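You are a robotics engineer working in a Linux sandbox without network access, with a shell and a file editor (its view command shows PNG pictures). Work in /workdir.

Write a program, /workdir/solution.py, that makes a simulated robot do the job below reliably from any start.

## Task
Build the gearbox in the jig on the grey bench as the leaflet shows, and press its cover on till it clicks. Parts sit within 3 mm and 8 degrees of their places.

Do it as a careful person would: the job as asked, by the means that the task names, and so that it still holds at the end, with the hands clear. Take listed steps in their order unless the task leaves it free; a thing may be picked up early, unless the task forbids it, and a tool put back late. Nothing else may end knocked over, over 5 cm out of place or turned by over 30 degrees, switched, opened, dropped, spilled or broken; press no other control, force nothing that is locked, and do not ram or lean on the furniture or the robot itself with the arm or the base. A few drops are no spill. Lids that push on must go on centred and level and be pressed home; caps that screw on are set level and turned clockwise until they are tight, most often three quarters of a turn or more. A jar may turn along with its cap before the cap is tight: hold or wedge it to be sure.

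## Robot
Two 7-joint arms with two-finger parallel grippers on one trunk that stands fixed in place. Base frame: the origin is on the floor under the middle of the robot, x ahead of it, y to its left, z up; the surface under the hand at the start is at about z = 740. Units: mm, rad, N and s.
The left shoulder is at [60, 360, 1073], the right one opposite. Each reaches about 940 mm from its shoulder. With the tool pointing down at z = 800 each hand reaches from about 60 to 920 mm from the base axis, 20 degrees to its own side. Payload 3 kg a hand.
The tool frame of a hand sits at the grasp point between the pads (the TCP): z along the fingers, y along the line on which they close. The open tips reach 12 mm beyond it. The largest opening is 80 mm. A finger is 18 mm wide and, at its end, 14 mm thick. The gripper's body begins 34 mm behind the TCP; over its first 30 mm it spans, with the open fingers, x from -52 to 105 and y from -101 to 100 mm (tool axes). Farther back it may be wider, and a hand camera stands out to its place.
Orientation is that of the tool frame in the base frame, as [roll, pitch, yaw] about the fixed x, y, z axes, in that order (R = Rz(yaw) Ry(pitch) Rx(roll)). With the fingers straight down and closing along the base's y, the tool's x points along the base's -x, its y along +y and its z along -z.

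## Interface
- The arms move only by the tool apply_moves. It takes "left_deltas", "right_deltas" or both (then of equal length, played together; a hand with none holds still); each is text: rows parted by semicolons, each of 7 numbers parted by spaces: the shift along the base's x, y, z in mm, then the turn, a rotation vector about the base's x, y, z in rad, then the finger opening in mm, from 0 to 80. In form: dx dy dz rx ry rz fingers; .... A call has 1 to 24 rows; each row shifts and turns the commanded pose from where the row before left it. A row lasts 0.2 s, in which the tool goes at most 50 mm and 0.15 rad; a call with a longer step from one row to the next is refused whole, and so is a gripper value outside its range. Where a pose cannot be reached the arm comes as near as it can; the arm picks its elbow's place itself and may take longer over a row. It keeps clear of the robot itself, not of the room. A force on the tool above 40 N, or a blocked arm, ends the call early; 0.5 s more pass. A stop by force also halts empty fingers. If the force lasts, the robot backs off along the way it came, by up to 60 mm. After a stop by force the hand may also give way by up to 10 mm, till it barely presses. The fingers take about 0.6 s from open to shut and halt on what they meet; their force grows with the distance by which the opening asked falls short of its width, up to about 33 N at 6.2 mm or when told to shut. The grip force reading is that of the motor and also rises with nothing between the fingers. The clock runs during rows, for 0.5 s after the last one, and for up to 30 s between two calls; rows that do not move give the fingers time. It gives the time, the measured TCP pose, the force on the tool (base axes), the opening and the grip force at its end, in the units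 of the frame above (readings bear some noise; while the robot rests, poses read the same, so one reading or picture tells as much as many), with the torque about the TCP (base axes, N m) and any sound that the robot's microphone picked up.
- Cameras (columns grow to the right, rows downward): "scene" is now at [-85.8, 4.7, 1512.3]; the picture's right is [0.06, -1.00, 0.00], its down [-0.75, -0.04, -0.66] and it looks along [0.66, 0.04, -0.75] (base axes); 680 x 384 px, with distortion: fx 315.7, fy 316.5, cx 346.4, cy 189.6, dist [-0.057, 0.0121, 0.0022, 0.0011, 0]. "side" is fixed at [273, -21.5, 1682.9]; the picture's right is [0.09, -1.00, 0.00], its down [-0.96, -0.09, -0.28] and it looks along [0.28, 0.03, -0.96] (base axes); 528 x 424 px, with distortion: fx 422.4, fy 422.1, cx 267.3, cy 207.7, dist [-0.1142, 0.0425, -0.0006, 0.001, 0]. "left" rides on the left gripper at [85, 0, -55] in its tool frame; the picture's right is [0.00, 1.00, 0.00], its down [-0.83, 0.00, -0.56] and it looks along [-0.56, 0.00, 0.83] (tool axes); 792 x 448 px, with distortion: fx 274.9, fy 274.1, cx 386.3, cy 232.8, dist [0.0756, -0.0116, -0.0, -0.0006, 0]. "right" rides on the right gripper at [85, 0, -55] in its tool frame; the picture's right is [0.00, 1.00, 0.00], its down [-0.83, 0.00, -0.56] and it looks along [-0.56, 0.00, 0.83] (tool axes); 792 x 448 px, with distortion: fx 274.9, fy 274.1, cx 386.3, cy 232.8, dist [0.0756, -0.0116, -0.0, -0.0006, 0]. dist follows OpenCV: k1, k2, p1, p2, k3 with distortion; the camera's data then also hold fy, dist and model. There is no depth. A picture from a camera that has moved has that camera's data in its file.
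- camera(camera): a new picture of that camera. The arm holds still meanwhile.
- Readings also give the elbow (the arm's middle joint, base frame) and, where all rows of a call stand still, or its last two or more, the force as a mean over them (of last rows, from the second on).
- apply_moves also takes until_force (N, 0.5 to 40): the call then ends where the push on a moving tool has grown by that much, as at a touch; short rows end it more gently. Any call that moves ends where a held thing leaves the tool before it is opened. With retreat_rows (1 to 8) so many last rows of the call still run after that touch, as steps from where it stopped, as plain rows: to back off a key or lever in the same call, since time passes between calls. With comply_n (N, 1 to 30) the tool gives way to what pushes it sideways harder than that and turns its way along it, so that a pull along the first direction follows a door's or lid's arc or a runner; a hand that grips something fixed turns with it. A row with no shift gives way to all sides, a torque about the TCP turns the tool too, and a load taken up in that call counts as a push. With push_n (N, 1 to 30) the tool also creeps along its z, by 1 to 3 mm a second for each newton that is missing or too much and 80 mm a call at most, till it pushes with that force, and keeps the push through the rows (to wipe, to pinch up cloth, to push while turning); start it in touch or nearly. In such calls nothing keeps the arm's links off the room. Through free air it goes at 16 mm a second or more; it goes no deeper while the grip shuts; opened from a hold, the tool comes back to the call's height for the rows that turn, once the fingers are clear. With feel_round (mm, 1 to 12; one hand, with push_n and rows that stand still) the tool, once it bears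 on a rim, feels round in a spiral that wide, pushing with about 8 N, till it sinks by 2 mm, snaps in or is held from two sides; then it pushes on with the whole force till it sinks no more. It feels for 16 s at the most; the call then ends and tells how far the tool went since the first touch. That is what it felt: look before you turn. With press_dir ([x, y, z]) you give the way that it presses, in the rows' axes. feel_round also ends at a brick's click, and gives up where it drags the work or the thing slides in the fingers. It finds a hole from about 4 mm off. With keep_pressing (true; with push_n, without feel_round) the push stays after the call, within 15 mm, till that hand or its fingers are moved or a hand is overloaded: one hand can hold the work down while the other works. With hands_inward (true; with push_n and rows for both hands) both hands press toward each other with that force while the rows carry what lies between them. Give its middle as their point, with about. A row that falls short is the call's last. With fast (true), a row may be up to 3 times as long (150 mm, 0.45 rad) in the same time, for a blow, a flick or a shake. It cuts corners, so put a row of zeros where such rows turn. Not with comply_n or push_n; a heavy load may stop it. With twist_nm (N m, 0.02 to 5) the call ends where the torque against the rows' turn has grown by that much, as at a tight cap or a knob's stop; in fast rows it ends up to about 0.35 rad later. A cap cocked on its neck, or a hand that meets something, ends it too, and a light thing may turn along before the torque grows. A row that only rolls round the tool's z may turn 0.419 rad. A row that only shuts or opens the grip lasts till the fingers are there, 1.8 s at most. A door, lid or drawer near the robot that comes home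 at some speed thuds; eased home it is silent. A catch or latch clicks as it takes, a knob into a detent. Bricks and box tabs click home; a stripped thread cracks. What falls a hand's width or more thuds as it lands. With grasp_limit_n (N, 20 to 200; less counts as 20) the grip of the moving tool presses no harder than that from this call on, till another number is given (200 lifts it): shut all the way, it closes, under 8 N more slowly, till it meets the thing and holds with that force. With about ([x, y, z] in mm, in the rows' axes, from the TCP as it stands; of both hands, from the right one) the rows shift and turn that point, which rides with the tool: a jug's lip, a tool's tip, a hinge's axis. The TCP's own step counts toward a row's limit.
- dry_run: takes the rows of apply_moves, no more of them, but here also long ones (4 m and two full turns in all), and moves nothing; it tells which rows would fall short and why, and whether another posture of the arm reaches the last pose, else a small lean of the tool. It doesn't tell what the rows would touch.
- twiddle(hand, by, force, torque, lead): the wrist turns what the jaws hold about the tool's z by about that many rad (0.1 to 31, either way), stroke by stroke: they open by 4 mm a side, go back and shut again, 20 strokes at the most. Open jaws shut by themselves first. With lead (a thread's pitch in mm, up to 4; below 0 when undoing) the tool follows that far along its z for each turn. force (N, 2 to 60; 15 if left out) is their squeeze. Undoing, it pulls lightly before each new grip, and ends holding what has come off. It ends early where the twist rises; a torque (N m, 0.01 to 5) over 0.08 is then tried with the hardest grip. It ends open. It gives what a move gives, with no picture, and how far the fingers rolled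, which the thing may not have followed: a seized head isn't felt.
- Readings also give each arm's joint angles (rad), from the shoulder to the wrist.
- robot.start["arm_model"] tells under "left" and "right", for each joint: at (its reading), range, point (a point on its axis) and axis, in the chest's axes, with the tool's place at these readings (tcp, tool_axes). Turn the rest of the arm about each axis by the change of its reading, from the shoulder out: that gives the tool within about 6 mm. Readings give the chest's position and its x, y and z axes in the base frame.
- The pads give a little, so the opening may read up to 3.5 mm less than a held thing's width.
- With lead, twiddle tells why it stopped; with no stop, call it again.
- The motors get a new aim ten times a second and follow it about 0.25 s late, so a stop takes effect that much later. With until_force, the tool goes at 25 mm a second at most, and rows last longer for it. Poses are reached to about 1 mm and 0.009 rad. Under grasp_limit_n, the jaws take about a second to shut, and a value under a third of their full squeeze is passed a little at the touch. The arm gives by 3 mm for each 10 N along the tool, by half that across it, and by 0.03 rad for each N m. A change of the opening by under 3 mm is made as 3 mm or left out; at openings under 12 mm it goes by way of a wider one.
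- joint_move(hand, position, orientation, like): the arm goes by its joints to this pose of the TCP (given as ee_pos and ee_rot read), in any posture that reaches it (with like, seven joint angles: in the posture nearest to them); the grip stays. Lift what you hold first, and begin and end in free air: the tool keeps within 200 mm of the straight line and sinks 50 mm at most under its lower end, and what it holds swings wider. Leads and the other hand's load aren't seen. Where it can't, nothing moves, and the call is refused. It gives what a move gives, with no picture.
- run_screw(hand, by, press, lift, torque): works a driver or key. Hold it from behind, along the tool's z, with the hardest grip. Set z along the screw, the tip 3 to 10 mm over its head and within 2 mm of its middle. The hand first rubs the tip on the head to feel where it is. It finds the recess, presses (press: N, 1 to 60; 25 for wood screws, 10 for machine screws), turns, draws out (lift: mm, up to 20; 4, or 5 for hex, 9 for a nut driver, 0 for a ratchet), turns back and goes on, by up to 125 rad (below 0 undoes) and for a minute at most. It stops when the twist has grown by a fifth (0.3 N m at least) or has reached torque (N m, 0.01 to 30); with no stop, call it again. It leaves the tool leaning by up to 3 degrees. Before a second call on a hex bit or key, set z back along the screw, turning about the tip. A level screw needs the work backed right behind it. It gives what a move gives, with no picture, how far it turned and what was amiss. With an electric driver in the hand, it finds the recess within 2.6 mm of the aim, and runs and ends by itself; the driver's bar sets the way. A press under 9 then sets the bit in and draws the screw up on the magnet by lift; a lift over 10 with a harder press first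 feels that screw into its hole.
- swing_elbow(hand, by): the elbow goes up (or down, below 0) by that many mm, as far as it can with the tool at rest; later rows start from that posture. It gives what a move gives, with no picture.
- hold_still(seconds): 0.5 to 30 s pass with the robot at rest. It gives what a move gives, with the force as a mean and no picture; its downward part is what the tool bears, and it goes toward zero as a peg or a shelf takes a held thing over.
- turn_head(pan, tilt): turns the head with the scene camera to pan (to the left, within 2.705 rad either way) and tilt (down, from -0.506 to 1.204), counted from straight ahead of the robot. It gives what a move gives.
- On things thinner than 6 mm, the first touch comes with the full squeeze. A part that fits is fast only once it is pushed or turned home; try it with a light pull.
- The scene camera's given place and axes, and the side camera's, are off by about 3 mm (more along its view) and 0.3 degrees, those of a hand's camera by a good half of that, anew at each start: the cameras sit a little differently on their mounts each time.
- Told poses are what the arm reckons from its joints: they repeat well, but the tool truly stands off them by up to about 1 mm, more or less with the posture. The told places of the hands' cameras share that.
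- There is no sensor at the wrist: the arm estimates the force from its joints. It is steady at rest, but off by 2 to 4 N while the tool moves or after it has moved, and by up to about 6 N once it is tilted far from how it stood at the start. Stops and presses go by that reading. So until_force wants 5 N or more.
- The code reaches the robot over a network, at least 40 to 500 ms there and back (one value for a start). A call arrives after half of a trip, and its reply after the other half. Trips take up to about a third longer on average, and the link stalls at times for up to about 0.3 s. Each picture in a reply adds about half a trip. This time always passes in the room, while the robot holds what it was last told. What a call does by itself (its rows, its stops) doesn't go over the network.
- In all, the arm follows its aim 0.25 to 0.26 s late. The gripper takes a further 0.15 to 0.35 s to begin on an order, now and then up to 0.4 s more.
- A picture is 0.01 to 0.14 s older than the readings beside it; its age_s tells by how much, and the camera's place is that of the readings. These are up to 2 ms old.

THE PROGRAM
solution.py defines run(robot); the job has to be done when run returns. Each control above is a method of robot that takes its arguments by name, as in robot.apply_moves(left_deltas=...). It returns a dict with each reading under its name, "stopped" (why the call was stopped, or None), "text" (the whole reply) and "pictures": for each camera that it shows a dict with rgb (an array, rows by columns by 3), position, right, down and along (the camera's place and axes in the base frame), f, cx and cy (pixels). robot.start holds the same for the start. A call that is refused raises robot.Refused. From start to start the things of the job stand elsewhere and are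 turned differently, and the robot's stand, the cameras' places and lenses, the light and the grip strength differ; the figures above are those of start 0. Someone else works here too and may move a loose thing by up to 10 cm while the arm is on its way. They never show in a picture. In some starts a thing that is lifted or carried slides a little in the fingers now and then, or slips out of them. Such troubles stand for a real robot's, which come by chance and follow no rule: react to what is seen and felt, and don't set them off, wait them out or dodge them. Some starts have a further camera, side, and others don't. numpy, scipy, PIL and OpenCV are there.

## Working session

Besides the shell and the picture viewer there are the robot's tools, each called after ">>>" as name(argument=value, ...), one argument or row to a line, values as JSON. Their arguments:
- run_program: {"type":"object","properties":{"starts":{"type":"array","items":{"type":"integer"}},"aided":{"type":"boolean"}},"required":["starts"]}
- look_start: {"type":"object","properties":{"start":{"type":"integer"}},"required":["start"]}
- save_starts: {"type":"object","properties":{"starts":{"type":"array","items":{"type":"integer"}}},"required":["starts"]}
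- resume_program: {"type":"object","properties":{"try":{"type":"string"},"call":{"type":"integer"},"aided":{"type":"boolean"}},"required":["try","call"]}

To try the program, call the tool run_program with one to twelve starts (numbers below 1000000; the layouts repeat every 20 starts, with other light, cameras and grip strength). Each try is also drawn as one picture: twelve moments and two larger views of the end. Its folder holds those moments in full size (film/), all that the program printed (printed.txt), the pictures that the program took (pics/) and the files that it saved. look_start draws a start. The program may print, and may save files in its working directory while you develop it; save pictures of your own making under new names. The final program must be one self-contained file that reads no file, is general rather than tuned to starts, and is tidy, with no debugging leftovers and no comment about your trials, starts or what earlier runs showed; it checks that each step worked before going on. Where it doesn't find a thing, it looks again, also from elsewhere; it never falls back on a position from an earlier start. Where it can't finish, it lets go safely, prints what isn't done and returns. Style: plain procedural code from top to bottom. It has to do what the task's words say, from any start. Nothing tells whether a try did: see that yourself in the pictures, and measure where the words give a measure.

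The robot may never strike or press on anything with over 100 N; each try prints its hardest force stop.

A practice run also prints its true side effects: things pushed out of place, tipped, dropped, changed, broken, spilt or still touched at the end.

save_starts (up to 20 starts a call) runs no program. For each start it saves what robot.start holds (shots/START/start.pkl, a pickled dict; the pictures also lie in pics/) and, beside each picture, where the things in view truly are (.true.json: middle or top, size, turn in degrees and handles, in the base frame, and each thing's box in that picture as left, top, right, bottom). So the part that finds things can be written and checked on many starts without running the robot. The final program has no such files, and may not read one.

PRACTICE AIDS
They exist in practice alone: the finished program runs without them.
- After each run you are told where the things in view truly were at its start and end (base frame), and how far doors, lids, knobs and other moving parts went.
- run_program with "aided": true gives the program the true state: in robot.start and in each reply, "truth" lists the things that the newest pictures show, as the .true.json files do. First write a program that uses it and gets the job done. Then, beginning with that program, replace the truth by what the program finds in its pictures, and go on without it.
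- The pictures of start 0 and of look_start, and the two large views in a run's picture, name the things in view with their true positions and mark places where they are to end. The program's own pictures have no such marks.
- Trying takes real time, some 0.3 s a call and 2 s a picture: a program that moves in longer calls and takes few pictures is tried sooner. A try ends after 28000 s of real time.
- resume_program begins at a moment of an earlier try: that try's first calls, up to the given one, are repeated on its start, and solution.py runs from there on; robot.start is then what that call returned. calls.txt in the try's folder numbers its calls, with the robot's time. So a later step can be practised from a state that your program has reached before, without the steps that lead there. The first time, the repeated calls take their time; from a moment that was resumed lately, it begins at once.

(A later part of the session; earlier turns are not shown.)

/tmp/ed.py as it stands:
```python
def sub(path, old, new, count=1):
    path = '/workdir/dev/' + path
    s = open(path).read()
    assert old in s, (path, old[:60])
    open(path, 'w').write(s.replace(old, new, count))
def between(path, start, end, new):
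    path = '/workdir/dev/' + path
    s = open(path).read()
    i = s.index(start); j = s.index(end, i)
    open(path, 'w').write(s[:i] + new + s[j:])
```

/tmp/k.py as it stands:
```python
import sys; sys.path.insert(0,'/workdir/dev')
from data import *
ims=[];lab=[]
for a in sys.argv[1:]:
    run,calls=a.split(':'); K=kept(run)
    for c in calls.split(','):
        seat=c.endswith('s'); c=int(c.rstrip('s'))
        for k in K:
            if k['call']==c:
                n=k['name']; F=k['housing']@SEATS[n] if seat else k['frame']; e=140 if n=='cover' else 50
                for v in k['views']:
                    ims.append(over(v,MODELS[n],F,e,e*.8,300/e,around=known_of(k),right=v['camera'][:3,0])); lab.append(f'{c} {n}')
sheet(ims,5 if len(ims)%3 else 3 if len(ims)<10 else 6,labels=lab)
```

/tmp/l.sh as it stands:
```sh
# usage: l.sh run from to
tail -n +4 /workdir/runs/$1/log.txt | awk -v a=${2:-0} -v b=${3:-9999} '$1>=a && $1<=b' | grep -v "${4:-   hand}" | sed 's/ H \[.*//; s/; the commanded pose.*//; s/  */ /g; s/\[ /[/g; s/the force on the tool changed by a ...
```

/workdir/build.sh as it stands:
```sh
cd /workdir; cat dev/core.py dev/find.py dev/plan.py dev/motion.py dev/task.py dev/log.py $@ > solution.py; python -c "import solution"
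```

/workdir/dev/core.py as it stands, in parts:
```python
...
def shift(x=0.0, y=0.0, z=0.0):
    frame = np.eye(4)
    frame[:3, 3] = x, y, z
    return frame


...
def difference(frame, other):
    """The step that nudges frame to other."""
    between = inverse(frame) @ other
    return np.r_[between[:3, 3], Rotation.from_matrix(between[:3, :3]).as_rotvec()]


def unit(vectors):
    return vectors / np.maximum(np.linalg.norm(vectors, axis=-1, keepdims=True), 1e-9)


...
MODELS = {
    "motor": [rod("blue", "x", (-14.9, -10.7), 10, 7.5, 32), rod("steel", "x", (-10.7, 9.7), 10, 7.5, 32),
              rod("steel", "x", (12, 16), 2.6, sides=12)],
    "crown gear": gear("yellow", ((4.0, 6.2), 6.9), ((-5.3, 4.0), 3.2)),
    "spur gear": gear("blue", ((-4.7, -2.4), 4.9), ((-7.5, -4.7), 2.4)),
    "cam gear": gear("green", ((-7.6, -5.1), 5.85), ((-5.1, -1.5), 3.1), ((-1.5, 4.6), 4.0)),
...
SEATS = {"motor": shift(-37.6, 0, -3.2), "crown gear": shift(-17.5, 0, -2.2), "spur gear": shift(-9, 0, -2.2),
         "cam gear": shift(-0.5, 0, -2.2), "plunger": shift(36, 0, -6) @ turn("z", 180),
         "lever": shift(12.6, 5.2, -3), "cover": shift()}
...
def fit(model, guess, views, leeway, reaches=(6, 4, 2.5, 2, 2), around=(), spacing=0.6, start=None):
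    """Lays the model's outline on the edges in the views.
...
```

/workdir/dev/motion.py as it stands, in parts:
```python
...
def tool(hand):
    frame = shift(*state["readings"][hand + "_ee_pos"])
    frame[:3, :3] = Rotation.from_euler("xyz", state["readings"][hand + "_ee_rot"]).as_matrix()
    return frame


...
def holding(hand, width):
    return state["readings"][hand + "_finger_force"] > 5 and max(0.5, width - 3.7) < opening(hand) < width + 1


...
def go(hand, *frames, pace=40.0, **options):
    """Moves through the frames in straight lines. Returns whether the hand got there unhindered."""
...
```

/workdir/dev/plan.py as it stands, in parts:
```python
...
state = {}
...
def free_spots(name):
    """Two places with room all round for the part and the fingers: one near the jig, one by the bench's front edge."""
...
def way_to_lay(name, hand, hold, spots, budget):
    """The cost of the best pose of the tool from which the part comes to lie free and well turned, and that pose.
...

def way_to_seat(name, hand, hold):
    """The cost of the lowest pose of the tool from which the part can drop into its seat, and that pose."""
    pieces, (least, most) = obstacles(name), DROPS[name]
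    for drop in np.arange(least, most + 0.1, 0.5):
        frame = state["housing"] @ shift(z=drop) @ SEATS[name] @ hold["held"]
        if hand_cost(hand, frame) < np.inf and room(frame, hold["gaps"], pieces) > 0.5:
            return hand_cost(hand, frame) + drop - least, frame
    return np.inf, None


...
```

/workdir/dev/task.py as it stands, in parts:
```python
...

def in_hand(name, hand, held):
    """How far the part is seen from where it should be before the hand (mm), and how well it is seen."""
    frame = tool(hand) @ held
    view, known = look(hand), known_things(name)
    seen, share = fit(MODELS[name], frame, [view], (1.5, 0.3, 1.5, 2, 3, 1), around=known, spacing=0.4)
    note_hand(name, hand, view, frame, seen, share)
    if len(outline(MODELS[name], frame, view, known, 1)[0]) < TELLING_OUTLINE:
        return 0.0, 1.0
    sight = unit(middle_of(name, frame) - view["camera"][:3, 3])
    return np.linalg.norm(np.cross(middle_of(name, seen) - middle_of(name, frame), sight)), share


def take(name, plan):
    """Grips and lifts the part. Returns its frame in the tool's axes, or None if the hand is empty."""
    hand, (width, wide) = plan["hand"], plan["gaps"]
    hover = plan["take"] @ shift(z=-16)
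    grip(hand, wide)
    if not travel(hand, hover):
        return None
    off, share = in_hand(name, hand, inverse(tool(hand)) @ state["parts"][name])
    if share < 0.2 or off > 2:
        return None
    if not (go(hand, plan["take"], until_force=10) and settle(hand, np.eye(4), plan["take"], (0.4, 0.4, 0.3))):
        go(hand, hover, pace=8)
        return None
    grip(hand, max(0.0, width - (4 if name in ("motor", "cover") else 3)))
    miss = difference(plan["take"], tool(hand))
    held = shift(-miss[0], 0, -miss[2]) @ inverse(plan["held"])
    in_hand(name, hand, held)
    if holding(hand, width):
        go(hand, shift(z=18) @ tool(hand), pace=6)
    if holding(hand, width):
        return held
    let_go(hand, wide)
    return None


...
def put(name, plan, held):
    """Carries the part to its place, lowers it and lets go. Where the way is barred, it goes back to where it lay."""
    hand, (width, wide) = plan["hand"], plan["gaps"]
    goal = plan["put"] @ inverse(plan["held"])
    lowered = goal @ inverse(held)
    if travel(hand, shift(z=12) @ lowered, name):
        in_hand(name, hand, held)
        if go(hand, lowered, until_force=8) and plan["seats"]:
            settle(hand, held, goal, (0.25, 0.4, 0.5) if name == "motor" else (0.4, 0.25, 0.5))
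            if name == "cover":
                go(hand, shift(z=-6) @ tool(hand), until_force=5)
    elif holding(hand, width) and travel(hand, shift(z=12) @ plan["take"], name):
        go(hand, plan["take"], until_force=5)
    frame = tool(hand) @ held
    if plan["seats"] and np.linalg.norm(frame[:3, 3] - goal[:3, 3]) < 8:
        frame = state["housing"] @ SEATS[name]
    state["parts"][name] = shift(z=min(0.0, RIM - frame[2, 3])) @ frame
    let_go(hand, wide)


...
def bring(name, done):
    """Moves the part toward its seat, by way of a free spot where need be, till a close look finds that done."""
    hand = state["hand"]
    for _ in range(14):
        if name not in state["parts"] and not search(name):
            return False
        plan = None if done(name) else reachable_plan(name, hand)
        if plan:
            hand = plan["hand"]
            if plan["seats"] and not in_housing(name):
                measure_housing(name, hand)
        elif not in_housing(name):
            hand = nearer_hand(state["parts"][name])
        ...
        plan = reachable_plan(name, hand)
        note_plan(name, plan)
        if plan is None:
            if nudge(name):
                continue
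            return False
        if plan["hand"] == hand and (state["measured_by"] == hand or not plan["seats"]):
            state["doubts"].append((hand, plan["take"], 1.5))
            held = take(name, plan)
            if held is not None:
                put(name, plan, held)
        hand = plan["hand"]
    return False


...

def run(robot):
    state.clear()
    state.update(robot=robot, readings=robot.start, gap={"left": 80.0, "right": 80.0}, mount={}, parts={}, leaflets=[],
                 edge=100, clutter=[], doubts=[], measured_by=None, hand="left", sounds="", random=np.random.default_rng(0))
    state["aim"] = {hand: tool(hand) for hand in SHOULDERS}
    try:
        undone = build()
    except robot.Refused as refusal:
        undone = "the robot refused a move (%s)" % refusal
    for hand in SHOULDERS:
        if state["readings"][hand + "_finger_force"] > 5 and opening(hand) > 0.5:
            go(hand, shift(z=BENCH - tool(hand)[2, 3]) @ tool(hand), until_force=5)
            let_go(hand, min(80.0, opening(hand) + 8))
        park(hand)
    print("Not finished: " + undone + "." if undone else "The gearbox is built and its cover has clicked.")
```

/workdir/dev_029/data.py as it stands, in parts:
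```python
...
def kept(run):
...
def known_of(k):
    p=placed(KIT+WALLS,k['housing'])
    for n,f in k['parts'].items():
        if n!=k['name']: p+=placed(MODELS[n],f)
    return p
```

View /tmp/a.png

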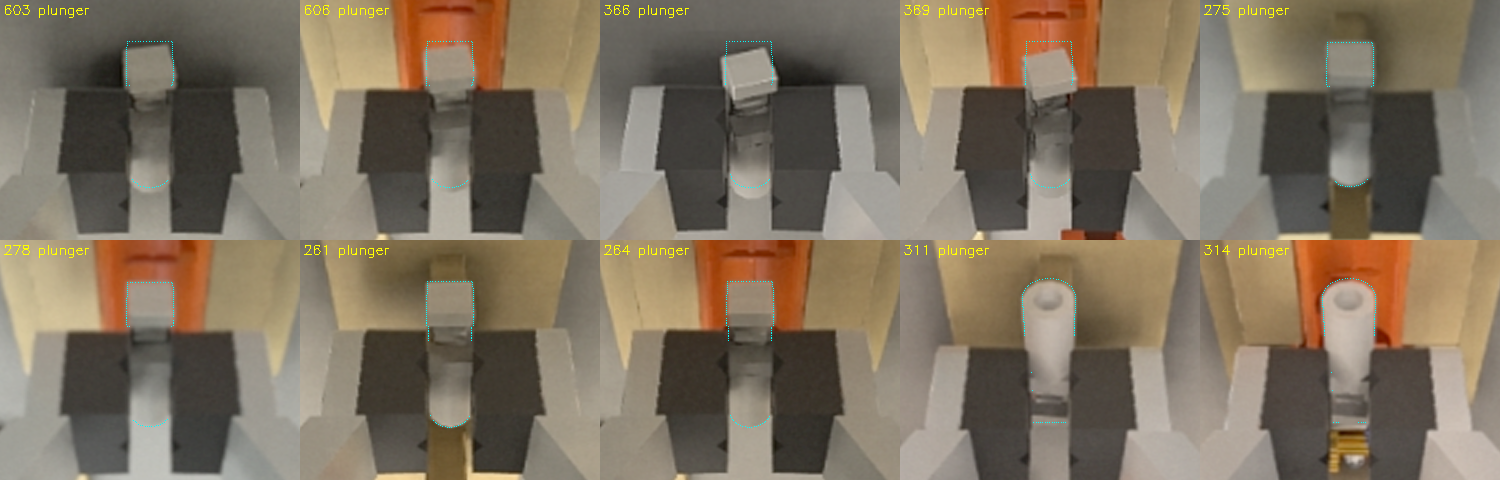

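```bash
cat > /tmp/v.py <<'E'
import sys,glob,pickle; sys.path.insert(0,'/workdir/dev'); sys.path.insert(0,'/workdir')
from data import *
import os,collections
np.set_printoptions(precision=1)
R=collections.defaultdict(list)
for d in sorted(glob.glob('/workdir/runs/029*')+glob.glob('/workdir/runs/031*')):
    run=os.path.basename(d); K=[k for k in kept(run) if k['tag']=='hand']
    for k0,k in zip(K,K[1:]):
        n=k['name']
        if np.linalg.norm((k['housing']@SEATS[n])[:2,3]-k['frame'][:2,3])<2 and k['frame'][2,3]>k['housing'][2,3]+8:
            o=[]
            for kk in (k0,k):
                v=kk['views'][0]; F=kk['frame']; M=MODELS[n]
                seen,s=fit(M,F,[v],(1.5,.3,1.5,.3,.3,.3),(6,4,2.5,2),around=known_of(kk),spacing=.4)
                sight=unit(F[:3,3]-v['camera'][:3,3]); dv=seen[:3,3]-F[:3,3]; r=v['camera'][:3,0]
                o.append('%.1f,%.1f,%.1f'%(dv@r,dv@np.cross(sight,r),dv@sight))
            R[n].append(run[-2:]+' '+' > '.join(o))
for n in R: print(n,' | '.join(R[n]))
E
OMP_NUM_THREADS=1 python /tmp/v.py
```

```text
motor 40 0.1,-0.5,0.0 > 0.0,-0.3,2.1 | 41 -0.0,0.4,2.0 > -0.0,0.3,2.7 | 48 -0.0,0.1,0.4 > 0.0,0.0,0.8 | 42 0.0,-0.1,1.6 > 0.1,-0.0,2.4 | 42 -0.0,0.3,1.7 > -0.0,0.3,2.8 | 43 0.1,-0.3,0.5 > -0.0,-0.3,1.0 | 45 0.0,0.5,1.8 > 0.1,0.5,2.3 | 46 0.1,0.3,0.9 > 0.0,0.2,1.1 | 47 -0.0,0.3,0.5 > -0.0,0.3,0.4 | 49 0.0,0.3,1.7 > 0.1,0.6,2.4 | 50 0.0,0.0,1.5 > -0.0,-0.0,2.4 | 51 0.0,0.3,1.8 > 0.0,0.4,2.5
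crown gear 40 -0.3,-0.0,-0.8 > -0.1,-0.1,-0.3 | 41 0.0,0.0,-1.2 > 0.0,0.2,-0.6 | 44 -0.1,-0.3,-1.8 > 0.1,-0.3,-0.2 | 48 0.0,0.3,-1.4 > 0.1,0.5,-0.2 | 42 0.3,-0.1,-2.1 > 0.4,0.0,-1.4 | 43 0.0,-0.3,-0.4 > -0.2,-0.3,-0.2 | 45 0.1,-1.2,-1.2 > 0.0,-1.2,-0.9 | 45 -0.1,0.2,-0.3 > -0.0,0.1,-0.4 | 46 0.2,0.2,-1.4 > 0.2,0.4,-0.5 | 47 0.1,0.8,-0.8 > 0.4,0.7,-0.5 | 49 0.0,-0.3,-2.1 > 0.3,-0.5,-1.8 | 50 -0.1,-0.1,-1.6 > 0.1,-0.1,-0.9 | 51 -0.0,-0.2,-0.4 > 0.1,1.6,-0.1
spur gear 40 -0.0,0.3,-0.4 > 0.0,0.0,1.0 | 44 0.0,0.2,-0.2 > 0.1,-0.1,1.0 | 48 -0.1,0.2,-0.2 > -0.2,-0.1,0.5 | 42 0.0,0.2,-0.0 > 0.0,-0.1,0.9 | 43 0.0,0.0,0.0 > 0.0,0.0,0.0 | 45 -0.0,-0.2,-0.4 > 0.0,-0.2,1.2 | 46 0.1,0.1,0.0 > 0.1,-0.1,1.5 | 47 0.0,0.2,-0.8 > 0.1,0.1,0.9 | 49 -0.0,-0.1,-0.2 > 0.0,-0.3,1.1 | 50 0.1,0.1,-0.1 > 0.1,0.0,1.1 | 51 0.0,0.2,-0.5 > 0.0,-0.1,1.8
cam gear 40 0.0,-0.3,0.2 > -0.1,0.3,-0.1 | 41 0.0,-0.2,0.2 > -0.1,-1.6,1.2 | 44 0.0,-0.3,0.2 > 0.0,0.6,-0.3 | 48 -0.0,-0.1,0.1 > -0.0,0.3,-0.1 | 42 -0.1,-0.3,0.2 > -0.1,0.1,0.0 | 42 -0.2,-0.1,1.1 > -0.1,-0.0,2.0 | 43 0.6,-0.3,0.2 > 0.9,0.0,0.1 | 43 0.1,-0.2,-0.5 > 0.3,-0.3,-0.7 | 45 -0.2,-0.1,0.1 > -0.1,0.3,-0.1 | 46 -0.2,-0.2,0.2 > -0.1,0.2,-0.0 | 47 -0.0,0.3,-0.2 > -0.1,0.7,-0.4 | 49 -0.1,-0.4,-0.5 > -0.2,-0.6,0.7 | 50 0.0,-0.0,-0.0 > 0.0,0.4,-0.2 | 51 -0.0,-0.0,-0.0 > -0.0,0.4,-0.2
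plunger 40 -0.1,0.1,-0.3 > -0.1,0.3,-1.0 | 41 -0.0,0.5,-1.0 > -0.0,0.8,-3.4 | 48 0.0,0.0,-0.6 > 0.1,0.1,-0.7 | 42 -0.2,0.9,-0.7 > -0.1,1.3,-3.1 | 45 0.1,0.2,0.5 > -0.0,-0.1,-0.6 | 46 -0.0,0.0,-0.3 > -0.0,0.3,-1.3 | 47 0.0,-0.1,-1.1 > -0.0,-0.1,-1.5 | 49 0.1,-0.0,-1.4 > 0.0,0.2,-1.9 | 50 -0.2,1.8,-1.2 > -0.2,1.9,-1.8 | 51 0.3,-0.0,-1.1 > 0.3,-0.1,-2.3
lever 41 -0.1,0.2,1.8 > -0.1,0.1,1.7 | 48 -0.1,-0.0,1.8 > 0.1,0.1,2.0 | 42 0.0,0.2,-0.5 > -0.1,0.3,-0.3 | 46 0.0,-0.5,2.2 > -0.0,-0.4,3.3 | 47 0.1,0.6,-1.3 > 0.2,0.9,-2.3 | 49 0.1,-0.0,1.9 > -0.1,0.1,3.4 | 50 -0.1,-0.2,2.4 > -0.1,-0.2,2.5
cover 41 0.0,0.1,-0.2 > -0.0,0.0,-0.1 | 48 -0.1,-0.1,-0.3 > -0.1,0.0,-0.0 | 42 -0.1,0.1,-0.0 > -0.1,0.1,0.1 | 46 0.0,0.7,-0.2 > 0.0,0.8,-0.1 | 47 -0.0,0.2,-0.8 > -0.0,0.2,-0.7 | 49 -0.1,-0.3,-0.4 > -0.1,-0.5,0.1 | 50 -0.1,-0.0,0.2 > -0.1,0.0,0.3
```

```bash
cd /tmp; cat > e1.py <<'E'
from ed import *
sub('task.py', '(1.5, 0.3, 1.5, 2, 3, 1), around=known', '(1.5, 0.3, 1.5, 0.3, 0.3, 0.3), around=known')
sub('task.py', 'def take(name, plan):', '''def sits_true(name, plan, held):
    """Whether the part sits in the fingers well enough for where it is to go."""
    return in_hand(name, plan["hand"], held)[0] < plan["slack"] or not plan["seats"]


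def take(name, plan):''')
sub('task.py', 'plan["take"], (0.4, 0.4, 0.3))', 'plan["take"], (0.45, 0.25, 0.3))')
sub('task.py', '''    in_hand(name, hand, held)
    if holding(hand, width):
        go(hand, shift(z=18) @ tool(hand), pace=6)
    if holding(hand, width):
        return held
''', '''    if holding(hand, width) and sits_true(name, plan, held):
        go(hand, shift(z=18) @ tool(hand), pace=6)
        if holding(hand, width):
            return held
''')
sub('task.py', '''    """Carries the part to its place, lowers it and lets go. Where the way is barred, it goes back to where it lay."""
''', '''    """Carries the part to its place, lowers it and lets go.

    A part that has slid in the fingers is laid aside. Where the way is barred, it goes back to where it lay.
    """
''')
sub('task.py', '''        in_hand(name, hand, held)
        if go(hand, lowered''', '''        if not sits_true(name, plan, held):
            aside = way_to_lay(name, hand, plan, free_spots(name), np.inf)[1]
            if aside is not None:
                return put(name, dict(plan, put=aside, seats=False), held)
        if go(hand, lowered''')
sub('task.py', '    for _ in range(14):\n', '    for attempt in range(14):\n')
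sub('task.py', '''            held = take(name, plan)
''', '''            plan["slack"] = (0.9 if "gear" in name else 1.2) + attempt / 8
            held = take(name, plan)
''')
sub('plan.py', '''def way_to_seat(name, hand, hold):''', '''def sideways_aim(name):
    """How far beside its seat a part is let go. The cam gear's wheel has to pass close beside the spur gear's."""
    if name == "cam gear" and "spur gear" in state["parts"]:
        return np.clip(difference(state["housing"] @ SEATS["spur gear"], state["parts"]["spur gear"])[1] - 0.3, -0.6, 0)
    return 0.15 if name == "spur gear" else 0.0


def way_to_seat(name, hand, hold):''')
sub('plan.py', 'shift(z=drop) @ SEATS[name] @ hold', 'shift(0, sideways_aim(name), drop) @ SEATS[name] @ hold')
E
python e1.py; cd /workdir; sh build.sh
```

```text
(no output)
```

>>> run_program(
  starts=[52,53,54,55,56,57,58,59],
  aided=true,
)

```text
start 52: the program ran to its end; ended at 141 s after 91 calls; force stops 0; side effects: none; picture: runs/036_start52/film.png
truly, at the start (base frame, mm): pinion motor middle [715.0, 307.0, 748.0], turned -58.0 degrees; yellow crown gear middle [587.0, -59.0, 745.0], turned -1.0 degrees; blue spur gear middle [675.0, 247.0, 760.0], turned -90.0 degrees; green cam gear middle [675.0, 163.0, 760.0], turned -90.0 degrees; white plunger middle [675.0, -110.0, 757.0], turned 90.0 degrees; black lever middle [717.0, -75.0, 747.0], turned -14.0 degrees; labelled cover middle [775.0, -135.0, 754.0], turned -90.0 degrees; open housing middle [715.0, 30.0, 754.0], turned -90.0 degrees; pond disc middle [700.0, -355.0, 754.0], turned -90.0 degrees
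truly, at the end (base frame, mm): pinion motor middle [716.0, 68.0, 760.0], turned -86.0 degrees; yellow crown gear middle [587.0, -59.0, 745.0], turned -1.0 degrees; blue spur gear middle [675.0, 247.0, 760.0], turned -90.0 degrees; green cam gear middle [675.0, 163.0, 760.0], turned -90.0 degrees; white plunger middle [675.0, -110.0, 757.0], turned 90.0 degrees; black lever middle [717.0, -75.0, 747.0], turned -14.0 degrees; labelled cover middle [775.0, -135.0, 754.0], turned -90.0 degrees; game motor middle [666.0, -730.0, 748.0], turned -4.0 degrees; game tub middle [715.0, -569.0, 755.0], turned -90.0 degrees
Not finished: the motor is not in its place.

start 53: the program ran to its end; ended at 417 s after 307 calls; force stops 0; side effects: none; picture: runs/036_start53/film.png
truly, at the start (base frame, mm): pinion motor middle [678.0, 113.0, 748.0], turned 133.0 degrees; yellow crown gear middle [719.0, -94.0, 745.0], turned 68.0 degrees; blue spur gear middle [575.0, 197.0, 760.0], turned -90.0 degrees; green cam gear middle [575.0, 113.0, 760.0], turned -90.0 degrees; white plunger middle [575.0, -160.0, 757.0], turned 90.0 degrees; black lever middle [634.0, -180.0, 747.0], turned 36.0 degrees; labelled cover middle [675.0, -185.0, 754.0], turned -90.0 degrees; open housing middle [615.0, -20.0, 754.0], turned -90.0 degrees; pond disc middle [600.0, -405.0, 754.0], turned -90.0 degrees; orange fish middle [730.0, -360.0, 759.0], turned -140.0 degrees; orange fish middle [730.0, -404.0, 759.0], turned -90.0 degrees
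truly, at the end (base frame, mm): pinion motor middle [615.0, 18.0, 757.0], turned -90.0 degrees; yellow crown gear middle [615.0, -2.0, 758.0], turned -90.0 degrees; blue spur gear middle [615.0, -10.0, 758.0], turned -90.0 degrees; green cam gear middle [616.0, -20.0, 757.0], turned -89.0 degrees; white plunger middle [575.0, -160.0, 757.0], turned 90.0 degrees; black lever middle [634.0, -180.0, 747.0], turned 36.0 degrees; labelled cover middle [675.0, -185.0, 754.0], turned -90.0 degrees; game tub middle [615.0, -620.0, 755.0], turned -90.0 degrees; game motor middle [566.0, -781.0, 748.0], turned -4.0 degrees; pond disc middle [600.0, -405.0, 754.0], turned -90.0 degrees; purple fish middle [730.0, -580.0, 759.0], turned -15.0 degrees; purple fish middle [730.0, -536.0, 759.0], turned -65.0 degrees
Not finished: the cam gear is not in its place.

start 54: the program ran to its end; ended at 605 s after 450 calls; force stops 0; side effects: none; picture: runs/036_start54/film.png
truly, at the start (base frame, mm): pinion motor middle [515.0, 96.0, 748.0], turned -17.0 degrees; yellow crown gear middle [548.0, -153.0, 746.0], turned 128.0 degrees; blue spur gear middle [575.0, 197.0, 760.0], turned -90.0 degrees; green cam gear middle [575.0, 113.0, 760.0], turned -90.0 degrees; white plunger middle [575.0, -160.0, 757.0], turned 90.0 degrees; black lever middle [513.0, -240.0, 747.0], turned 118.0 degrees; labelled cover middle [675.0, -185.0, 754.0], turned -90.0 degrees; pond disc middle [600.0, -405.0, 754.0], turned -90.0 degrees; orange fish middle [730.0, -360.0, 759.0], turned -140.0 degrees; orange fish middle [730.0, -404.0, 759.0], turned -90.0 degrees; orange fish middle [730.0, -448.0, 759.0], turned -40.0 degrees; purple fish middle [730.0, -492.0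, 759.0], turned -115.0 degrees; purple fish middle [730.0, -536.0, 759.0], turned -65.0 degrees; open housing middle [615.0, -20.0, 754.0], turned -90.0 degrees; purple fish middle [730.0, -580.0, 759.0], turned -15.0 degrees; game tub middle [615.0, -620.0, 755.0], turned -90.0 degrees
truly, at the end (base frame, mm): pinion motor middle [616.0, 19.0, 757.0], turned -90.0 degrees; yellow crown gear middle [616.0, -1.0, 758.0], turned -90.0 degrees; blue spur gear middle [616.0, -10.0, 758.0], turned -90.0 degrees; green cam gear middle [615.0, -19.0, 758.0], turned -90.0 degrees; white plunger middle [616.0, -53.0, 754.0], turned 94.0 degrees; black lever middle [621.0, -37.0, 757.0], turned -89.0 degrees; labelled cover middle [615.0, -19.0, 764.0], turned -90.0 degrees; game tub middle [615.0, -620.0, 755.0], turned -90.0 degrees; game motor middle [566.0, -781.0, 748.0], turned -4.0 degrees; pond disc middle [600.0, -405.0, 754.0], turned -90.0 degrees; purple fish middle [730.0, -580.0, 759.0], turned -15.0 degrees; purple fish middle [730.0, -536.0, 759.0], turned -65.0 degrees
The gearbox is built and its cover has clicked.

start 55: the program ran to its end; ended at 590 s after 446 calls; force stops 0; side effects: none; picture: runs/036_start55/film.png
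truly, at the start (base frame, mm): pinion motor middle [518.0, -28.0, 748.0], turned 33.0 degrees; yellow crown gear middle [649.0, 150.0, 745.0], turned 37.0 degrees; blue spur gear middle [575.0, 197.0, 760.0], turned -90.0 degrees; green cam gear middle [575.0, 113.0, 760.0], turned -90.0 degrees; white plunger middle [575.0, -160.0, 757.0], turned 90.0 degrees; black lever middle [543.0, -69.0, 747.0], turned -176.0 degrees; labelled cover middle [676.0, -181.0, 754.0], turned -93.0 degrees; pond disc middle [600.0, -405.0, 754.0], turned -90.0 degrees; open housing middle [615.0, -20.0, 754.0], turned -90.0 degrees; orange fish middle [730.0, -360.0, 759.0], turned -140.0 degrees; orange fish middle [730.0, -404.0, 759.0], turned -90.0 degrees; orange fish middle [730.0, -448.0, 759.0], turned -40.0 degrees; purple fish middle [730.0, -492.0, 759.0], turned -115.0 degrees
truly, at the end (base frame, mm): pinion motor middle [616.0, 18.0, 757.0], turned -90.0 degrees; yellow crown gear middle [616.0, -1.0, 758.0], turned -89.0 degrees; blue spur gear middle [616.0, -10.0, 758.0], turned -91.0 degrees; green cam gear middle [616.0, -18.0, 758.0], turned -90.0 degrees; white plunger middle [615.0, -55.0, 754.0], turned 91.0 degrees; black lever middle [620.0, -37.0, 757.0], turned -91.0 degrees; labelled cover middle [615.0, -19.0, 764.0], turned -92.0 degrees; game tub middle [615.0, -619.0, 755.0], turned -90.0 degrees; game motor middle [566.0, -781.0, 748.0], turned -4.0 degrees; pond disc middle [600.0, -405.0, 754.0], turned -90.0 degrees; purple fish middle [730.0, -580.0, 759.0], turned -15.0 degrees; purple fish middle [730.0, -536.0, 759.0], turned -65.0 degrees
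The gearbox is built and its cover has clicked.

start 56: the program ran to its end; ended at 814 s after 468 calls; force stops 1, the hardest at 40 N; side effects: none; picture: runs/036_start56/film.png
truly, at the start (base frame, mm): pinion motor middle [596.0, 63.0, 748.0], turned -36.0 degrees; yellow crown gear middle [761.0, 215.0, 745.0], turned 145.0 degrees; blue spur gear middle [675.0, 197.0, 760.0], turned -90.0 degrees; green cam gear middle [675.0, 113.0, 760.0], turned -90.0 degrees; white plunger middle [675.0, -160.0, 757.0], turned 90.0 degrees; black lever middle [792.0, 82.0, 747.0], turned -133.0 degrees; labelled cover middle [777.0, -62.0, 744.0], turned -91.0 degrees; pond disc middle [700.0, -405.0, 754.0], turned -90.0 degrees; orange fish middle [830.0, -360.0, 759.0], turned -140.0 degrees; open housing middle [715.0, -20.0, 754.0], turned -90.0 degrees; orange fish middle [830.0, -404.0, 759.0], turned -90.0 degrees; orange fish middle [830.0, -448.0, 759.0], turned -40.0 degrees; purple fish middle [830.0, -492.0, 759.0], turned -115.0 degrees
truly, at the end (base frame, mm): pinion motor middle [715.0, 18.0, 757.0], turned -89.0 degrees; yellow crown gear middle [715.0, -2.0, 758.0], turned -90.0 degrees; blue spur gear middle [715.0, -11.0, 758.0], turned 90.0 degrees; green cam gear middle [715.0, -20.0, 758.0], turned -90.0 degrees; white plunger middle [716.0, -55.0, 754.0], turned 90.0 degrees; black lever middle [721.0, -37.0, 757.0], turned -89.0 degrees; labelled cover middle [828.0, 7.0, 744.0], turned -89.0 degrees; game motor middle [666.0, -780.0, 748.0], turned -4.0 degrees; game tub middle [715.0, -619.0, 755.0], turned -90.0 degrees
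Not finished: the lever is not in its place.

start 57: the program ran to its end; ended at 794 s after 620 calls; force stops 0; side effects: none; picture: runs/036_start57/film.png
truly, at the start (base frame, mm): pinion motor middle [460.0, -89.0, 748.0], turned 70.0 degrees; yellow crown gear middle [686.0, -49.0, 745.0], turned 88.0 degrees; blue spur gear middle [575.0, 97.0, 760.0], turned -90.0 degrees; green cam gear middle [575.0, 13.0, 760.0], turned -90.0 degrees; white plunger middle [575.0, -260.0, 757.0], turned 90.0 degrees; black lever middle [484.0, -227.0, 747.0], turned 48.0 degrees; labelled cover middle [724.0, -291.0, 744.0], turned -102.0 degrees; open housing middle [615.0, -120.0, 754.0], turned -90.0 degrees; pond disc middle [600.0, -505.0, 754.0], turned -90.0 degrees; orange fish middle [730.0, -460.0, 759.0], turned -140.0 degrees; orange fish middle [730.0, -504.0, 759.0], turned -90.0 degrees; orange fish middle [730.0, -548.0, 759.0], turned -40.0 degrees; purple fish middle [730.0, -592.0, 759.0], turned -115.0 degrees
truly, at the end (base frame, mm): pinion motor middle [616.0, -81.0, 757.0], turned -91.0 degrees; yellow crown gear middle [615.0, -101.0, 758.0], turned -91.0 degrees; green cam gear middle [616.0, -118.0, 758.0], turned -91.0 degrees; white plunger middle [614.0, -156.0, 754.0], turned 93.0 degrees; black lever middle [621.0, -137.0, 757.0], turned -91.0 degrees; labelled cover middle [616.0, -119.0, 764.0], turned -90.0 degrees; pond disc middle [600.0, -505.0, 754.0], turned -90.0 degrees; game tub middle [615.0, -719.0, 755.0], turned -90.0 degrees; game motor middle [566.0, -881.0, 748.0], turned -4.0 degrees; purple fish middle [730.0, -592.0, 759.0], turned -115.0 degrees; purple fish middle [730.0, -636.0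, 759.0], turned -65.0 degrees; orange fish middle [730.0, -548.0, 759.0], turned -40.0 degrees
The gearbox is built and its cover has clicked.

start 58: the program ran to its end; ended at 749 s after 481 calls; force stops 0; side effects: none; picture: runs/036_start58/film.png
truly, at the start (base frame, mm): pinion motor middle [737.0, 244.0, 748.0], turned -75.0 degrees; yellow crown gear middle [780.0, 38.0, 745.0], turned -33.0 degrees; blue spur gear middle [625.0, 197.0, 760.0], turned -90.0 degrees; green cam gear middle [625.0, 113.0, 760.0], turned -90.0 degrees; white plunger middle [625.0, -160.0, 757.0], turned 90.0 degrees; black lever middle [605.0, -54.0, 747.0], turned 104.0 degrees; labelled cover middle [792.0, -155.0, 744.0], turned -95.0 degrees; open housing middle [665.0, -20.0, 754.0], turned -90.0 degrees; orange fish middle [780.0, -360.0, 759.0], turned -140.0 degrees; pond disc middle [650.0, -405.0, 754.0], turned -90.0 degrees; orange fish middle [780.0, -404.0, 759.0], turned -90.0 degrees; orange fish middle [780.0, -448.0, 759.0], turned -40.0 degrees; purple fish middle [780.0, -492.0, 759.0], turned -115.0 degrees; gearbox leaflet middle [931.0, 81.0, 873.0], turned -90.0 degrees; purple fish middle [780.0, -536.0, 759.0], turned -65.0 degrees
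truly, at the end (base frame, mm): pinion motor middle [665.0, 18.0, 757.0], turned -91.0 degrees; yellow crown gear middle [666.0, -2.0, 758.0], turned -90.0 degrees; green cam gear middle [666.0, -19.0, 758.0], turned -90.0 degrees; white plunger middle [665.0, -55.0, 754.0], turned 91.0 degrees; black lever middle [671.0, -37.0, 757.0], turned -91.0 degrees; labelled cover middle [666.0, -19.0, 764.0], turned -90.0 degrees; game motor middle [616.0, -781.0, 748.0], turned -4.0 degrees; game tub middle [665.0, -619.0, 755.0], turned -90.0 degrees; pond disc middle [650.0, -405.0, 754.0], turned -90.0 degrees
The gearbox is built and its cover has clicked.

start 59: the program ran to its end; ended at 921 s after 550 calls; force stops 0; side effects: none; picture: runs/036_start59/film.png
truly, at the start (base frame, mm): pinion motor middle [693.0, 35.0, 748.0], turned -69.0 degrees; yellow crown gear middle [541.0, 104.0, 745.0], turned 150.0 degrees; blue spur gear middle [575.0, 197.0, 760.0], turned -90.0 degrees; green cam gear middle [575.0, 113.0, 760.0], turned -90.0 degrees; white plunger middle [575.0, -160.0, 757.0], turned 90.0 degrees; black lever middle [484.0, -189.0, 747.0], turned 29.0 degrees; labelled cover middle [696.0, -185.0, 750.0], turned -94.0 degrees; pond disc middle [600.0, -405.0, 754.0], turned -90.0 degrees; orange fish middle [730.0, -360.0, 759.0], turned -140.0 degrees; open housing middle [615.0, -20.0, 754.0], turned -90.0 degrees; orange fish middle [730.0, -404.0, 759.0], turned -90.0 degrees; orange fish middle [730.0, -448.0, 759.0], turned -40.0 degrees; gearbox leaflet middle [843.0, 50.0, 873.0], turned -94.0 degrees; purple fish middle [730.0, -492.0, 759.0], turned -115.0 degrees; purple fish middle [730.0, -536.0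, 759.0], turned -65.0 degrees
truly, at the end (base frame, mm): pinion motor middle [616.0, 18.0, 757.0], turned -90.0 degrees; yellow crown gear middle [616.0, -1.0, 758.0], turned -90.0 degrees; blue spur gear middle [616.0, -11.0, 758.0], turned -91.0 degrees; green cam gear middle [616.0, -19.0, 758.0], turned -90.0 degrees; white plunger middle [615.0, -55.0, 754.0], turned 90.0 degrees; black lever middle [621.0, -37.0, 757.0], turned -89.0 degrees; labelled cover middle [615.0, -19.0, 764.0], turned -90.0 degrees; game tub middle [615.0, -619.0, 755.0], turned -90.0 degrees; game motor middle [566.0, -781.0, 748.0], turned -4.0 degrees; pond disc middle [600.0, -405.0, 754.0], turned -90.0 degrees; purple fish middle [730.0, -580.0, 759.0], turned -15.0 degrees; purple fish middle [730.0, -536.0, 759.0], turned -65.0 degrees
The gearbox is built and its cover has clicked.
```

```bash
cd /workdir; sh /tmp/l.sh 036_start52 0 999 xxx; echo; sh /tmp/l.sh 036_start53 180 999 xxx
```

```text
 39 42 ready [] 3
 56 93 look motor left ['0.67', '0.63'] at [715.5 307.1 747.5] moved [-0.6 -1.4 -1.9 0.5 -0.2 2.9] T[-0.8 0.3 0.5] y-58 t0
 58 93 plan motor left seat c1.0 (20, 26) take [714.4 308.8 757.9] y-57 p0 r0 put [715.6 70. 773.9] y-90 p0 r0 drop 6.0
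 61 102 hand [0.1 0.2 1.8] [0. -0.3 -0.1] 0.77 gap 26.3 T[-0.8 0.3 0.5] y-58 t0 
 67 108 hand [0. 0.5 2.2] [0. -0.3 -0.1] 0.80 gap 18.7 T[-0.4 -0.1 0.5] y-58 t0 
 70 113 hand [0. 0.7 3.1] [-0.1 -0.5 -0.1] 0.90 gap 18.7 T[-0.4 0.1 0.6] y-90 t1 Hagain [0.6 -0.2 0. ] 0.91
 80 123 .. settle ['left'] False
 89 134 look motor left ['0.92'] SEAT [0.4 0.5 2.3 12.6 -8.7 4.4] T[0.3 0.5 -0.1] y-86 t15
 89 134 NO PLAN motor
 89 134 .. nudge ['motor'] False
 91 141 end 479

 180 261 hand [0.3 -0.7 -0.4] [-0.1 0. 0.1] 0.42 gap 1.3 T[0.2 -0.9 -1.1] y-90 t14 Hagain [0.4 0.1 -0.2] 0.84
 193 277 look crown gear right ['0.96'] SEAT [-0.3 -0.1 0.3 -1.9 -0.3 0.4] T[-0. 0.2 -1. ] y-90 t22
 210 301 look spur gear left ['1.01'] at [574.9 196.8 760.2] moved [-0.2 0.1 -0.5 -0.2 -0. -0.3] T[0.1 0.2 -0.2] y-90 t0
 212 301 plan spur gear left seat c7.2 (2.3, 8.3) take [571.1 192.2 775.7] y-89 p0 r1 put [610.8 -14.9 777.9] y-90 p0 r0 drop 4.0
 215 306 hand [0. -0.1 -0.4] [-0.2 0. 0.1] 0.79 gap 7.6 T[0.1 0.2 -0.2] y-90 t0 
 222 313 hand [-0. 0.2 -0.4] [0.1 -0. -0.1] 0.88 gap 1.0 T[0.4 0.2 -0.2] y-91 t0 
 225 317 hand [0.1 0.1 1.3] [-0. 0. 0.] 0.94 gap 1.0 T[-0.2 -0.3 -0.5] y-92 t1 Hagain [-0.4 0.2 0.1] 0.94
 247 342 look spur gear left ['0.94'] SEAT [0. 0.3 0.2 0.9 -0.3 -0.2] T[0.5 0.5 -0.2] y-90 t22
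 263 360 look cam gear left ['0.89'] at [575.2 113. 759.8] moved [-0.2 0.7 -1.1 -1.3 -0. -0.3] T[-0.2 0. 0.2] y-90 t0
 265 360 plan cam gear left seat c6.8 (11.7, 17.7) take [566.9 112.9 770.5] y0 p0 r0 put [605.8 -19.3 775.9] y0 p0 r0 drop 7.5
 268 364 hand [-0.1 -0.1 0. ] [0. 0. 0.] 0.86 gap 17.6 T[-0.2 0. 0.2] y-90 t0 
 285 381 hand [-0.1 -0.5 0.3] [-0. -0. -0.] 0.11 gap 10.1 T[-0.2 0.2 0.2] y-90 t1 
 288 385 hand [0. -0.1 0.2] [-0. -0. 0.] 0.43 gap 10.1 T[-0.5 0.1 0.1] y-90 t1 Hagain [-0.2 0.1 0.4] 0.94
 305 407 look cam gear left ['0.39', '0.89'] SEAT [0.6 0.4 -1.2 -43.9 -3.5 8.2] T[0.9 -0.1 0.1] y-89 t44
 305 407 NO PLAN cam gear
 305 407 .. nudge ['cam gear'] False
 307 417 end 827
```

```bash
cd /workdir; sh /tmp/l.sh 036_start56 
```

```text
 39 59 ready [] 5
 56 118 look motor left ['0.77', '0.73'] at [595.9 62.8 746.4] moved [0.1 0.4 -0.9 0.1 -0.3 0.6] T[-0.3 0.5 1.6] y-36 t0
 58 118 plan motor left seat c1.6 (20, 26) take [594.2 64. 756.8] y-35 p0 r0 put [714.7 19.6 773.2] y-90 p0 r0 drop 6.0
 85 166 look motor left ['0.94'] SEAT [-0.1 -0.3 -0. 1.8 0.8 0.9] T[-0.1 0.5 -0. ] y-89 t0
 101 193 look crown gear left ['0.98'] at [760.3 214.9 744.8] moved [1. 0.4 1.2 1.4 -0.2 -0.6] T[0.7 0.1 0.2] y145 t22
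 103 193 plan crown gear left seat c16.9 (2.2, 8.2) take [751.8 216.8 760.6] y151 p22 r9 put [720.4 -4.4 778.2] y-89 p0 r0 drop 4.0
 139 252 look crown gear left ['0.92'] SEAT [0.1 -0.3 0.5 -2.1 -0. -0.2] T[0. 0.5 -0.4] y-90 t22
 155 276 look spur gear left ['1.02'] at [674.7 197. 760.2] moved [-0.5 -0.7 1.3 -1.7 -0. -0. ] T[0.3 0. -0.2] y-90 t0
 157 276 plan spur gear left seat c8.0 (2.3, 8.3) take [671.1 192.5 775.8] y-90 p0 r0 put [711.9 -15.4 777.6] y-89 p0 r0 drop 4.0
 179 307 !!  {} stopped in row 5 (left hand): the held thing left the tool
 181 313 .. take ['spur gear'] None
 190 324 look spur gear left ['0.26', '0.95'] at [672.7 185.3 751.3] moved [11.7 -2. -9. 23.8 -31.6 -101.9] T[0.3 0.7 -0.3] y-45 t126
 190 324 NO PLAN spur gear
 195 343 .. nudge ['spur gear'] True
 205 360 look spur gear left ['0.25'] at [655.3 189.3 745.1] moved [4.3 -6.2 -3.4 -27. 6.2 16.5] T[-52.3 -1.3 -1.1] y41 t158
 205 360 .. look_at ['spur gear', 'left'] False
 237 419 look spur gear left ['0.98'] at [602.8 187.5 743.3] moved [-1.2 -0.4 -0.3 -1.5 -1.1 4.6] T[0.2 0.5 0.7] y41 t158
 237 419 .. search ['spur gear'] True
 247 435 look spur gear left ['0.93'] at [602.2 187.2 744.1] moved [0.6 -0.3 0.7 -0.9 0.3 -1.2] T[0.8 0.8 -0.1] y41 t158
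 249 435 plan spur gear left seat c4.3 (2.3, 8.3) take [597.9 185.5 760. ] y-144 p0 r-8 put [711.9 -15.4 777.6] y-89 p0 r0 drop 4.5
 261 453 !!  {} stopped in row 2 (left hand): the force on the tool passed its limit at 40 N (the readings are from after the stop)
 263 458 .. take ['spur gear'] None
 280 490 look spur gear right ['0.96'] at [602.8 186. 743.2] moved [0.2 1.5 -0.5 0.4 -0.3 1.2] T[0.2 1. 0.8] y42 t158
 282 490 plan spur gear right seat c4.7 (2.3, 8.3) take [595.9 182.8 757.9] y35 p-11 r8 put [711.9 -16. 777. ] y90 p0 r0 drop 4.5
 309 536 look spur gear right ['0.99'] SEAT [-0.3 -0.2 -0. -1.3 -0.1 0.6] T[0. 0.2 0.8] y90 t158
 326 569 look cam gear left ['0.99'] at [675. 113. 759.9] moved [-0.6 1.4 -0.4 1.8 -0. 0.3] T[0. 0. 0.1] y-90 t0
 328 569 plan cam gear left seat c8.6 (11.7, 17.7) take [666.7 113. 770.6] y0 p0 r0 put [706.5 -19.6 776.1] y0 p0 r0 drop 7.5
 367 630 look cam gear left ['1.01'] SEAT [0.4 -0.5 0.1 0.1 -0.1 -0.7] T[0.3 -0. -0.2] y-90 t22
 384 661 look plunger right ['0.96'] at [674.7 -160.4 756.5] moved [0. 0. -0.2 -0. 1. -1.2] T[0.3 0.5 0.5] y90 t0
 386 661 plan plunger right seat c1.5 (7.5, 13.5) take [674.7 -158.4 768.4] y89 p0 r0 put [715.5 -54.2 772.9] y90 p0 r0 drop 7.5
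 423 718 look plunger right ['1.01'] SEAT [0.8 -0.1 0.3 -0.4 -0.6 0.1] T[0.5 0.9 -0.2] y90 t0
 441 754 look lever left ['0.95'] at [794.3 84.5 749.3] moved [0.4 -1.3 1.5 -2.9 2.9 0.6] T[0.7 0.6 0.5] y-133 t25
 443 754 plan lever left seat c8.7 (6.4, 12.4) take [788.7 81.7 760. ] y-137 p19 r9 put [720.6 -33.4 774.3] y-89 p-5 r0 drop 5.0
 466 795 look lever left ['0.78', '0.72'] SEAT [-0.8 -0.3 1.1 5.9 1.4 2.9] T[0.9 -0.1 -0.8] y-89 t0
 466 795 NO PLAN lever
 466 795 .. nudge ['lever'] False
 468 814 end 1012
```

```bash
cd /workdir/runs; sed -n 68,84p 036_start52/calls.txt | cut -c1-260; echo; sed -n 250,264p 036_start56/calls.txt | cut -c1-260; cd /tmp;  OMP_NUM_THREADS=1 python k.py 036_start52:70,89 036_start53:285,288,305
```

```text
68 110.1 s apply_moves
69 112.9 s apply_moves
70 113.0 s camera
71 114.5 s apply_moves
72 115.5 s apply_moves
73 116.5 s apply_moves
74 117.4 s apply_moves
75 118.4 s apply_moves
76 119.4 s apply_moves
77 120.3 s apply_moves
78 121.3 s apply_moves
79 122.3 s apply_moves
80 123.3 s apply_moves
81 125.1 s apply_moves
82 126.5 s apply_moves
83 128.4 s apply_moves
84 130.2 s apply_moves

250 439.0 s apply_moves
251 441.4 s apply_moves
252 441.8 s camera
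253 443.9 s apply_moves
254 445.2 s apply_moves
255 446.6 s apply_moves
256 448.0 s apply_moves
257 449.3 s apply_moves
258 450.7 s apply_moves
259 452.0 s apply_moves
260 453.4 s apply_moves
261 455.0 s apply_moves
262 456.7 s apply_moves
263 458.5 s apply_moves
264 464.4 s apply_moves
```

View /tmp/a.png

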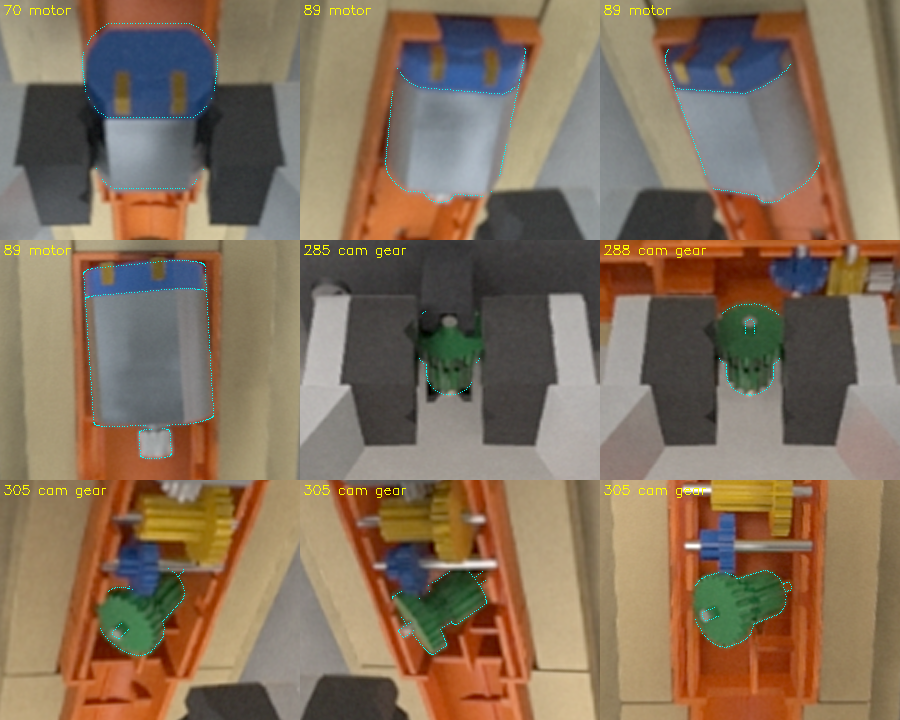

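```bash
cd /workdir; python - <<'E'
s=open('dev/x.py').read()
i=s.index('def run(robot):')
open('dev/x0.py','w').write(s[:i])
E
cat > dev/x.py <<'E'
def run(robot):
    r = robot.start
    print({k: r[k] for k in r if 'left' in k or k in ('stopped', 'text')})
    import glob
E
sh build.sh dev/x0.py dev/x.py
```

```text
(no output)
```

>>> resume_program(
  try="036_start52",
  call=80,
  aided=true,
)

```text
start 52: the program ran to its end; ended at 123 s after 0 calls; force stops 0; side effects: gb motor is still touched; picture: runs/037_start52/film.png
truly, at the start (base frame, mm): pinion motor middle [715.0, 307.0, 748.0], turned -58.0 degrees; yellow crown gear middle [587.0, -59.0, 745.0], turned -1.0 degrees; blue spur gear middle [675.0, 247.0, 760.0], turned -90.0 degrees; green cam gear middle [675.0, 163.0, 760.0], turned -90.0 degrees; white plunger middle [675.0, -110.0, 757.0], turned 90.0 degrees; black lever middle [717.0, -75.0, 747.0], turned -14.0 degrees; labelled cover middle [775.0, -135.0, 754.0], turned -90.0 degrees; open housing middle [715.0, 30.0, 754.0], turned -90.0 degrees; pond disc middle [700.0, -355.0, 754.0], turned -90.0 degrees
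truly, at the end (base frame, mm): pinion motor middle [715.0, 67.0, 764.0], turned -90.0 degrees; yellow crown gear middle [587.0, -59.0, 745.0], turned -1.0 degrees; blue spur gear middle [675.0, 247.0, 760.0], turned -90.0 degrees; green cam gear middle [675.0, 163.0, 760.0], turned -90.0 degrees; white plunger middle [675.0, -110.0, 757.0], turned 90.0 degrees; black lever middle [717.0, -75.0, 747.0], turned -14.0 degrees; labelled cover middle [775.0, -135.0, 754.0], turned -90.0 degrees; open housing middle [715.0, 31.0, 754.0], turned -90.0 degrees; gearbox leaflet middle [953.0, 26.0, 873.0], turned -104.0 degrees; orange fish middle [830.0, -310.0, 759.0], turned -140.0 degrees; game motor middle [666.0, -730.0, 748.0], turned -4.0 degrees; pond disc middle [700.0, -355.0, 754.0], turned -90.0 degrees; game tub middle [715.0, -569.0, 755.0], turned -90.0 degrees; orange fish middle [830.0, -354.0, 759.0], turned -90.0 degrees
{'stopped': None, 'text': "t: 123.3\nleft_ee_pos: [715.8, 70.2, 774.1]\nleft_ee_rot: [-3.133, -0.005, 1.576]\nleft_wrist_force: [0.5, 1.6, 10.2]\nleft_moment: [-0.18, 0.05, 0.02]\nleft_finger_gap: 18.7\nleft_finger_force: 23.3\nleft_joint angles: [0.365, 0.929, 0.065, 1.433, -0.075, 0.792, -1.108]\nleft_elbow: [340.9, 247.1, 1196.1]\nright_ee_pos: [330.1, -601.1, 949.4]\nright_ee_rot: [3.138, 0.0, -3.142]\nright_wrist_force: [-1.5, 0.7, 0.0]\nright_moment: [0.14, -0.39, 0.19]\nright_finger_gap: 80.0\nright_finger_force: 0.0\nright_joint angles: [-0.126, -0.443, -0.66, 2.793, -0.393, 0.749, -0.442]\nright_elbow: [-22.2, -401.2, 1385.9]\nleft joints allow a turn about the tool's z of: [2.793, -3.665]\nchest position: [-0.2, -0.1, 1073.0]\nchest axes: [[1.0, 0.0, 0.0002], [0.0, 1.0, 0.0001], [-0.0002, -0.0001, 1.0]]\nhead pan, tilt: [-0.152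, 0.801]", 'left_ee_pos': [715.8, 70.2, 774.1], 'left_ee_rot': [-3.133, -0.005, 1.576], 'left_wrist_force': [0.5, 1.6, 10.2], 'left_moment': [-0.18, 0.05, 0.02], 'left_finger_gap': 18.7, 'left_finger_force': 23.3, 'left_joint angles': [0.365, 0.929, 0.065, 1.433, -0.075, 0.792, -1.108], 'left_elbow': [340.9, 247.1, 1196.1], "left joints allow a turn about the tool's z of": [2.793, -3.665]}
```

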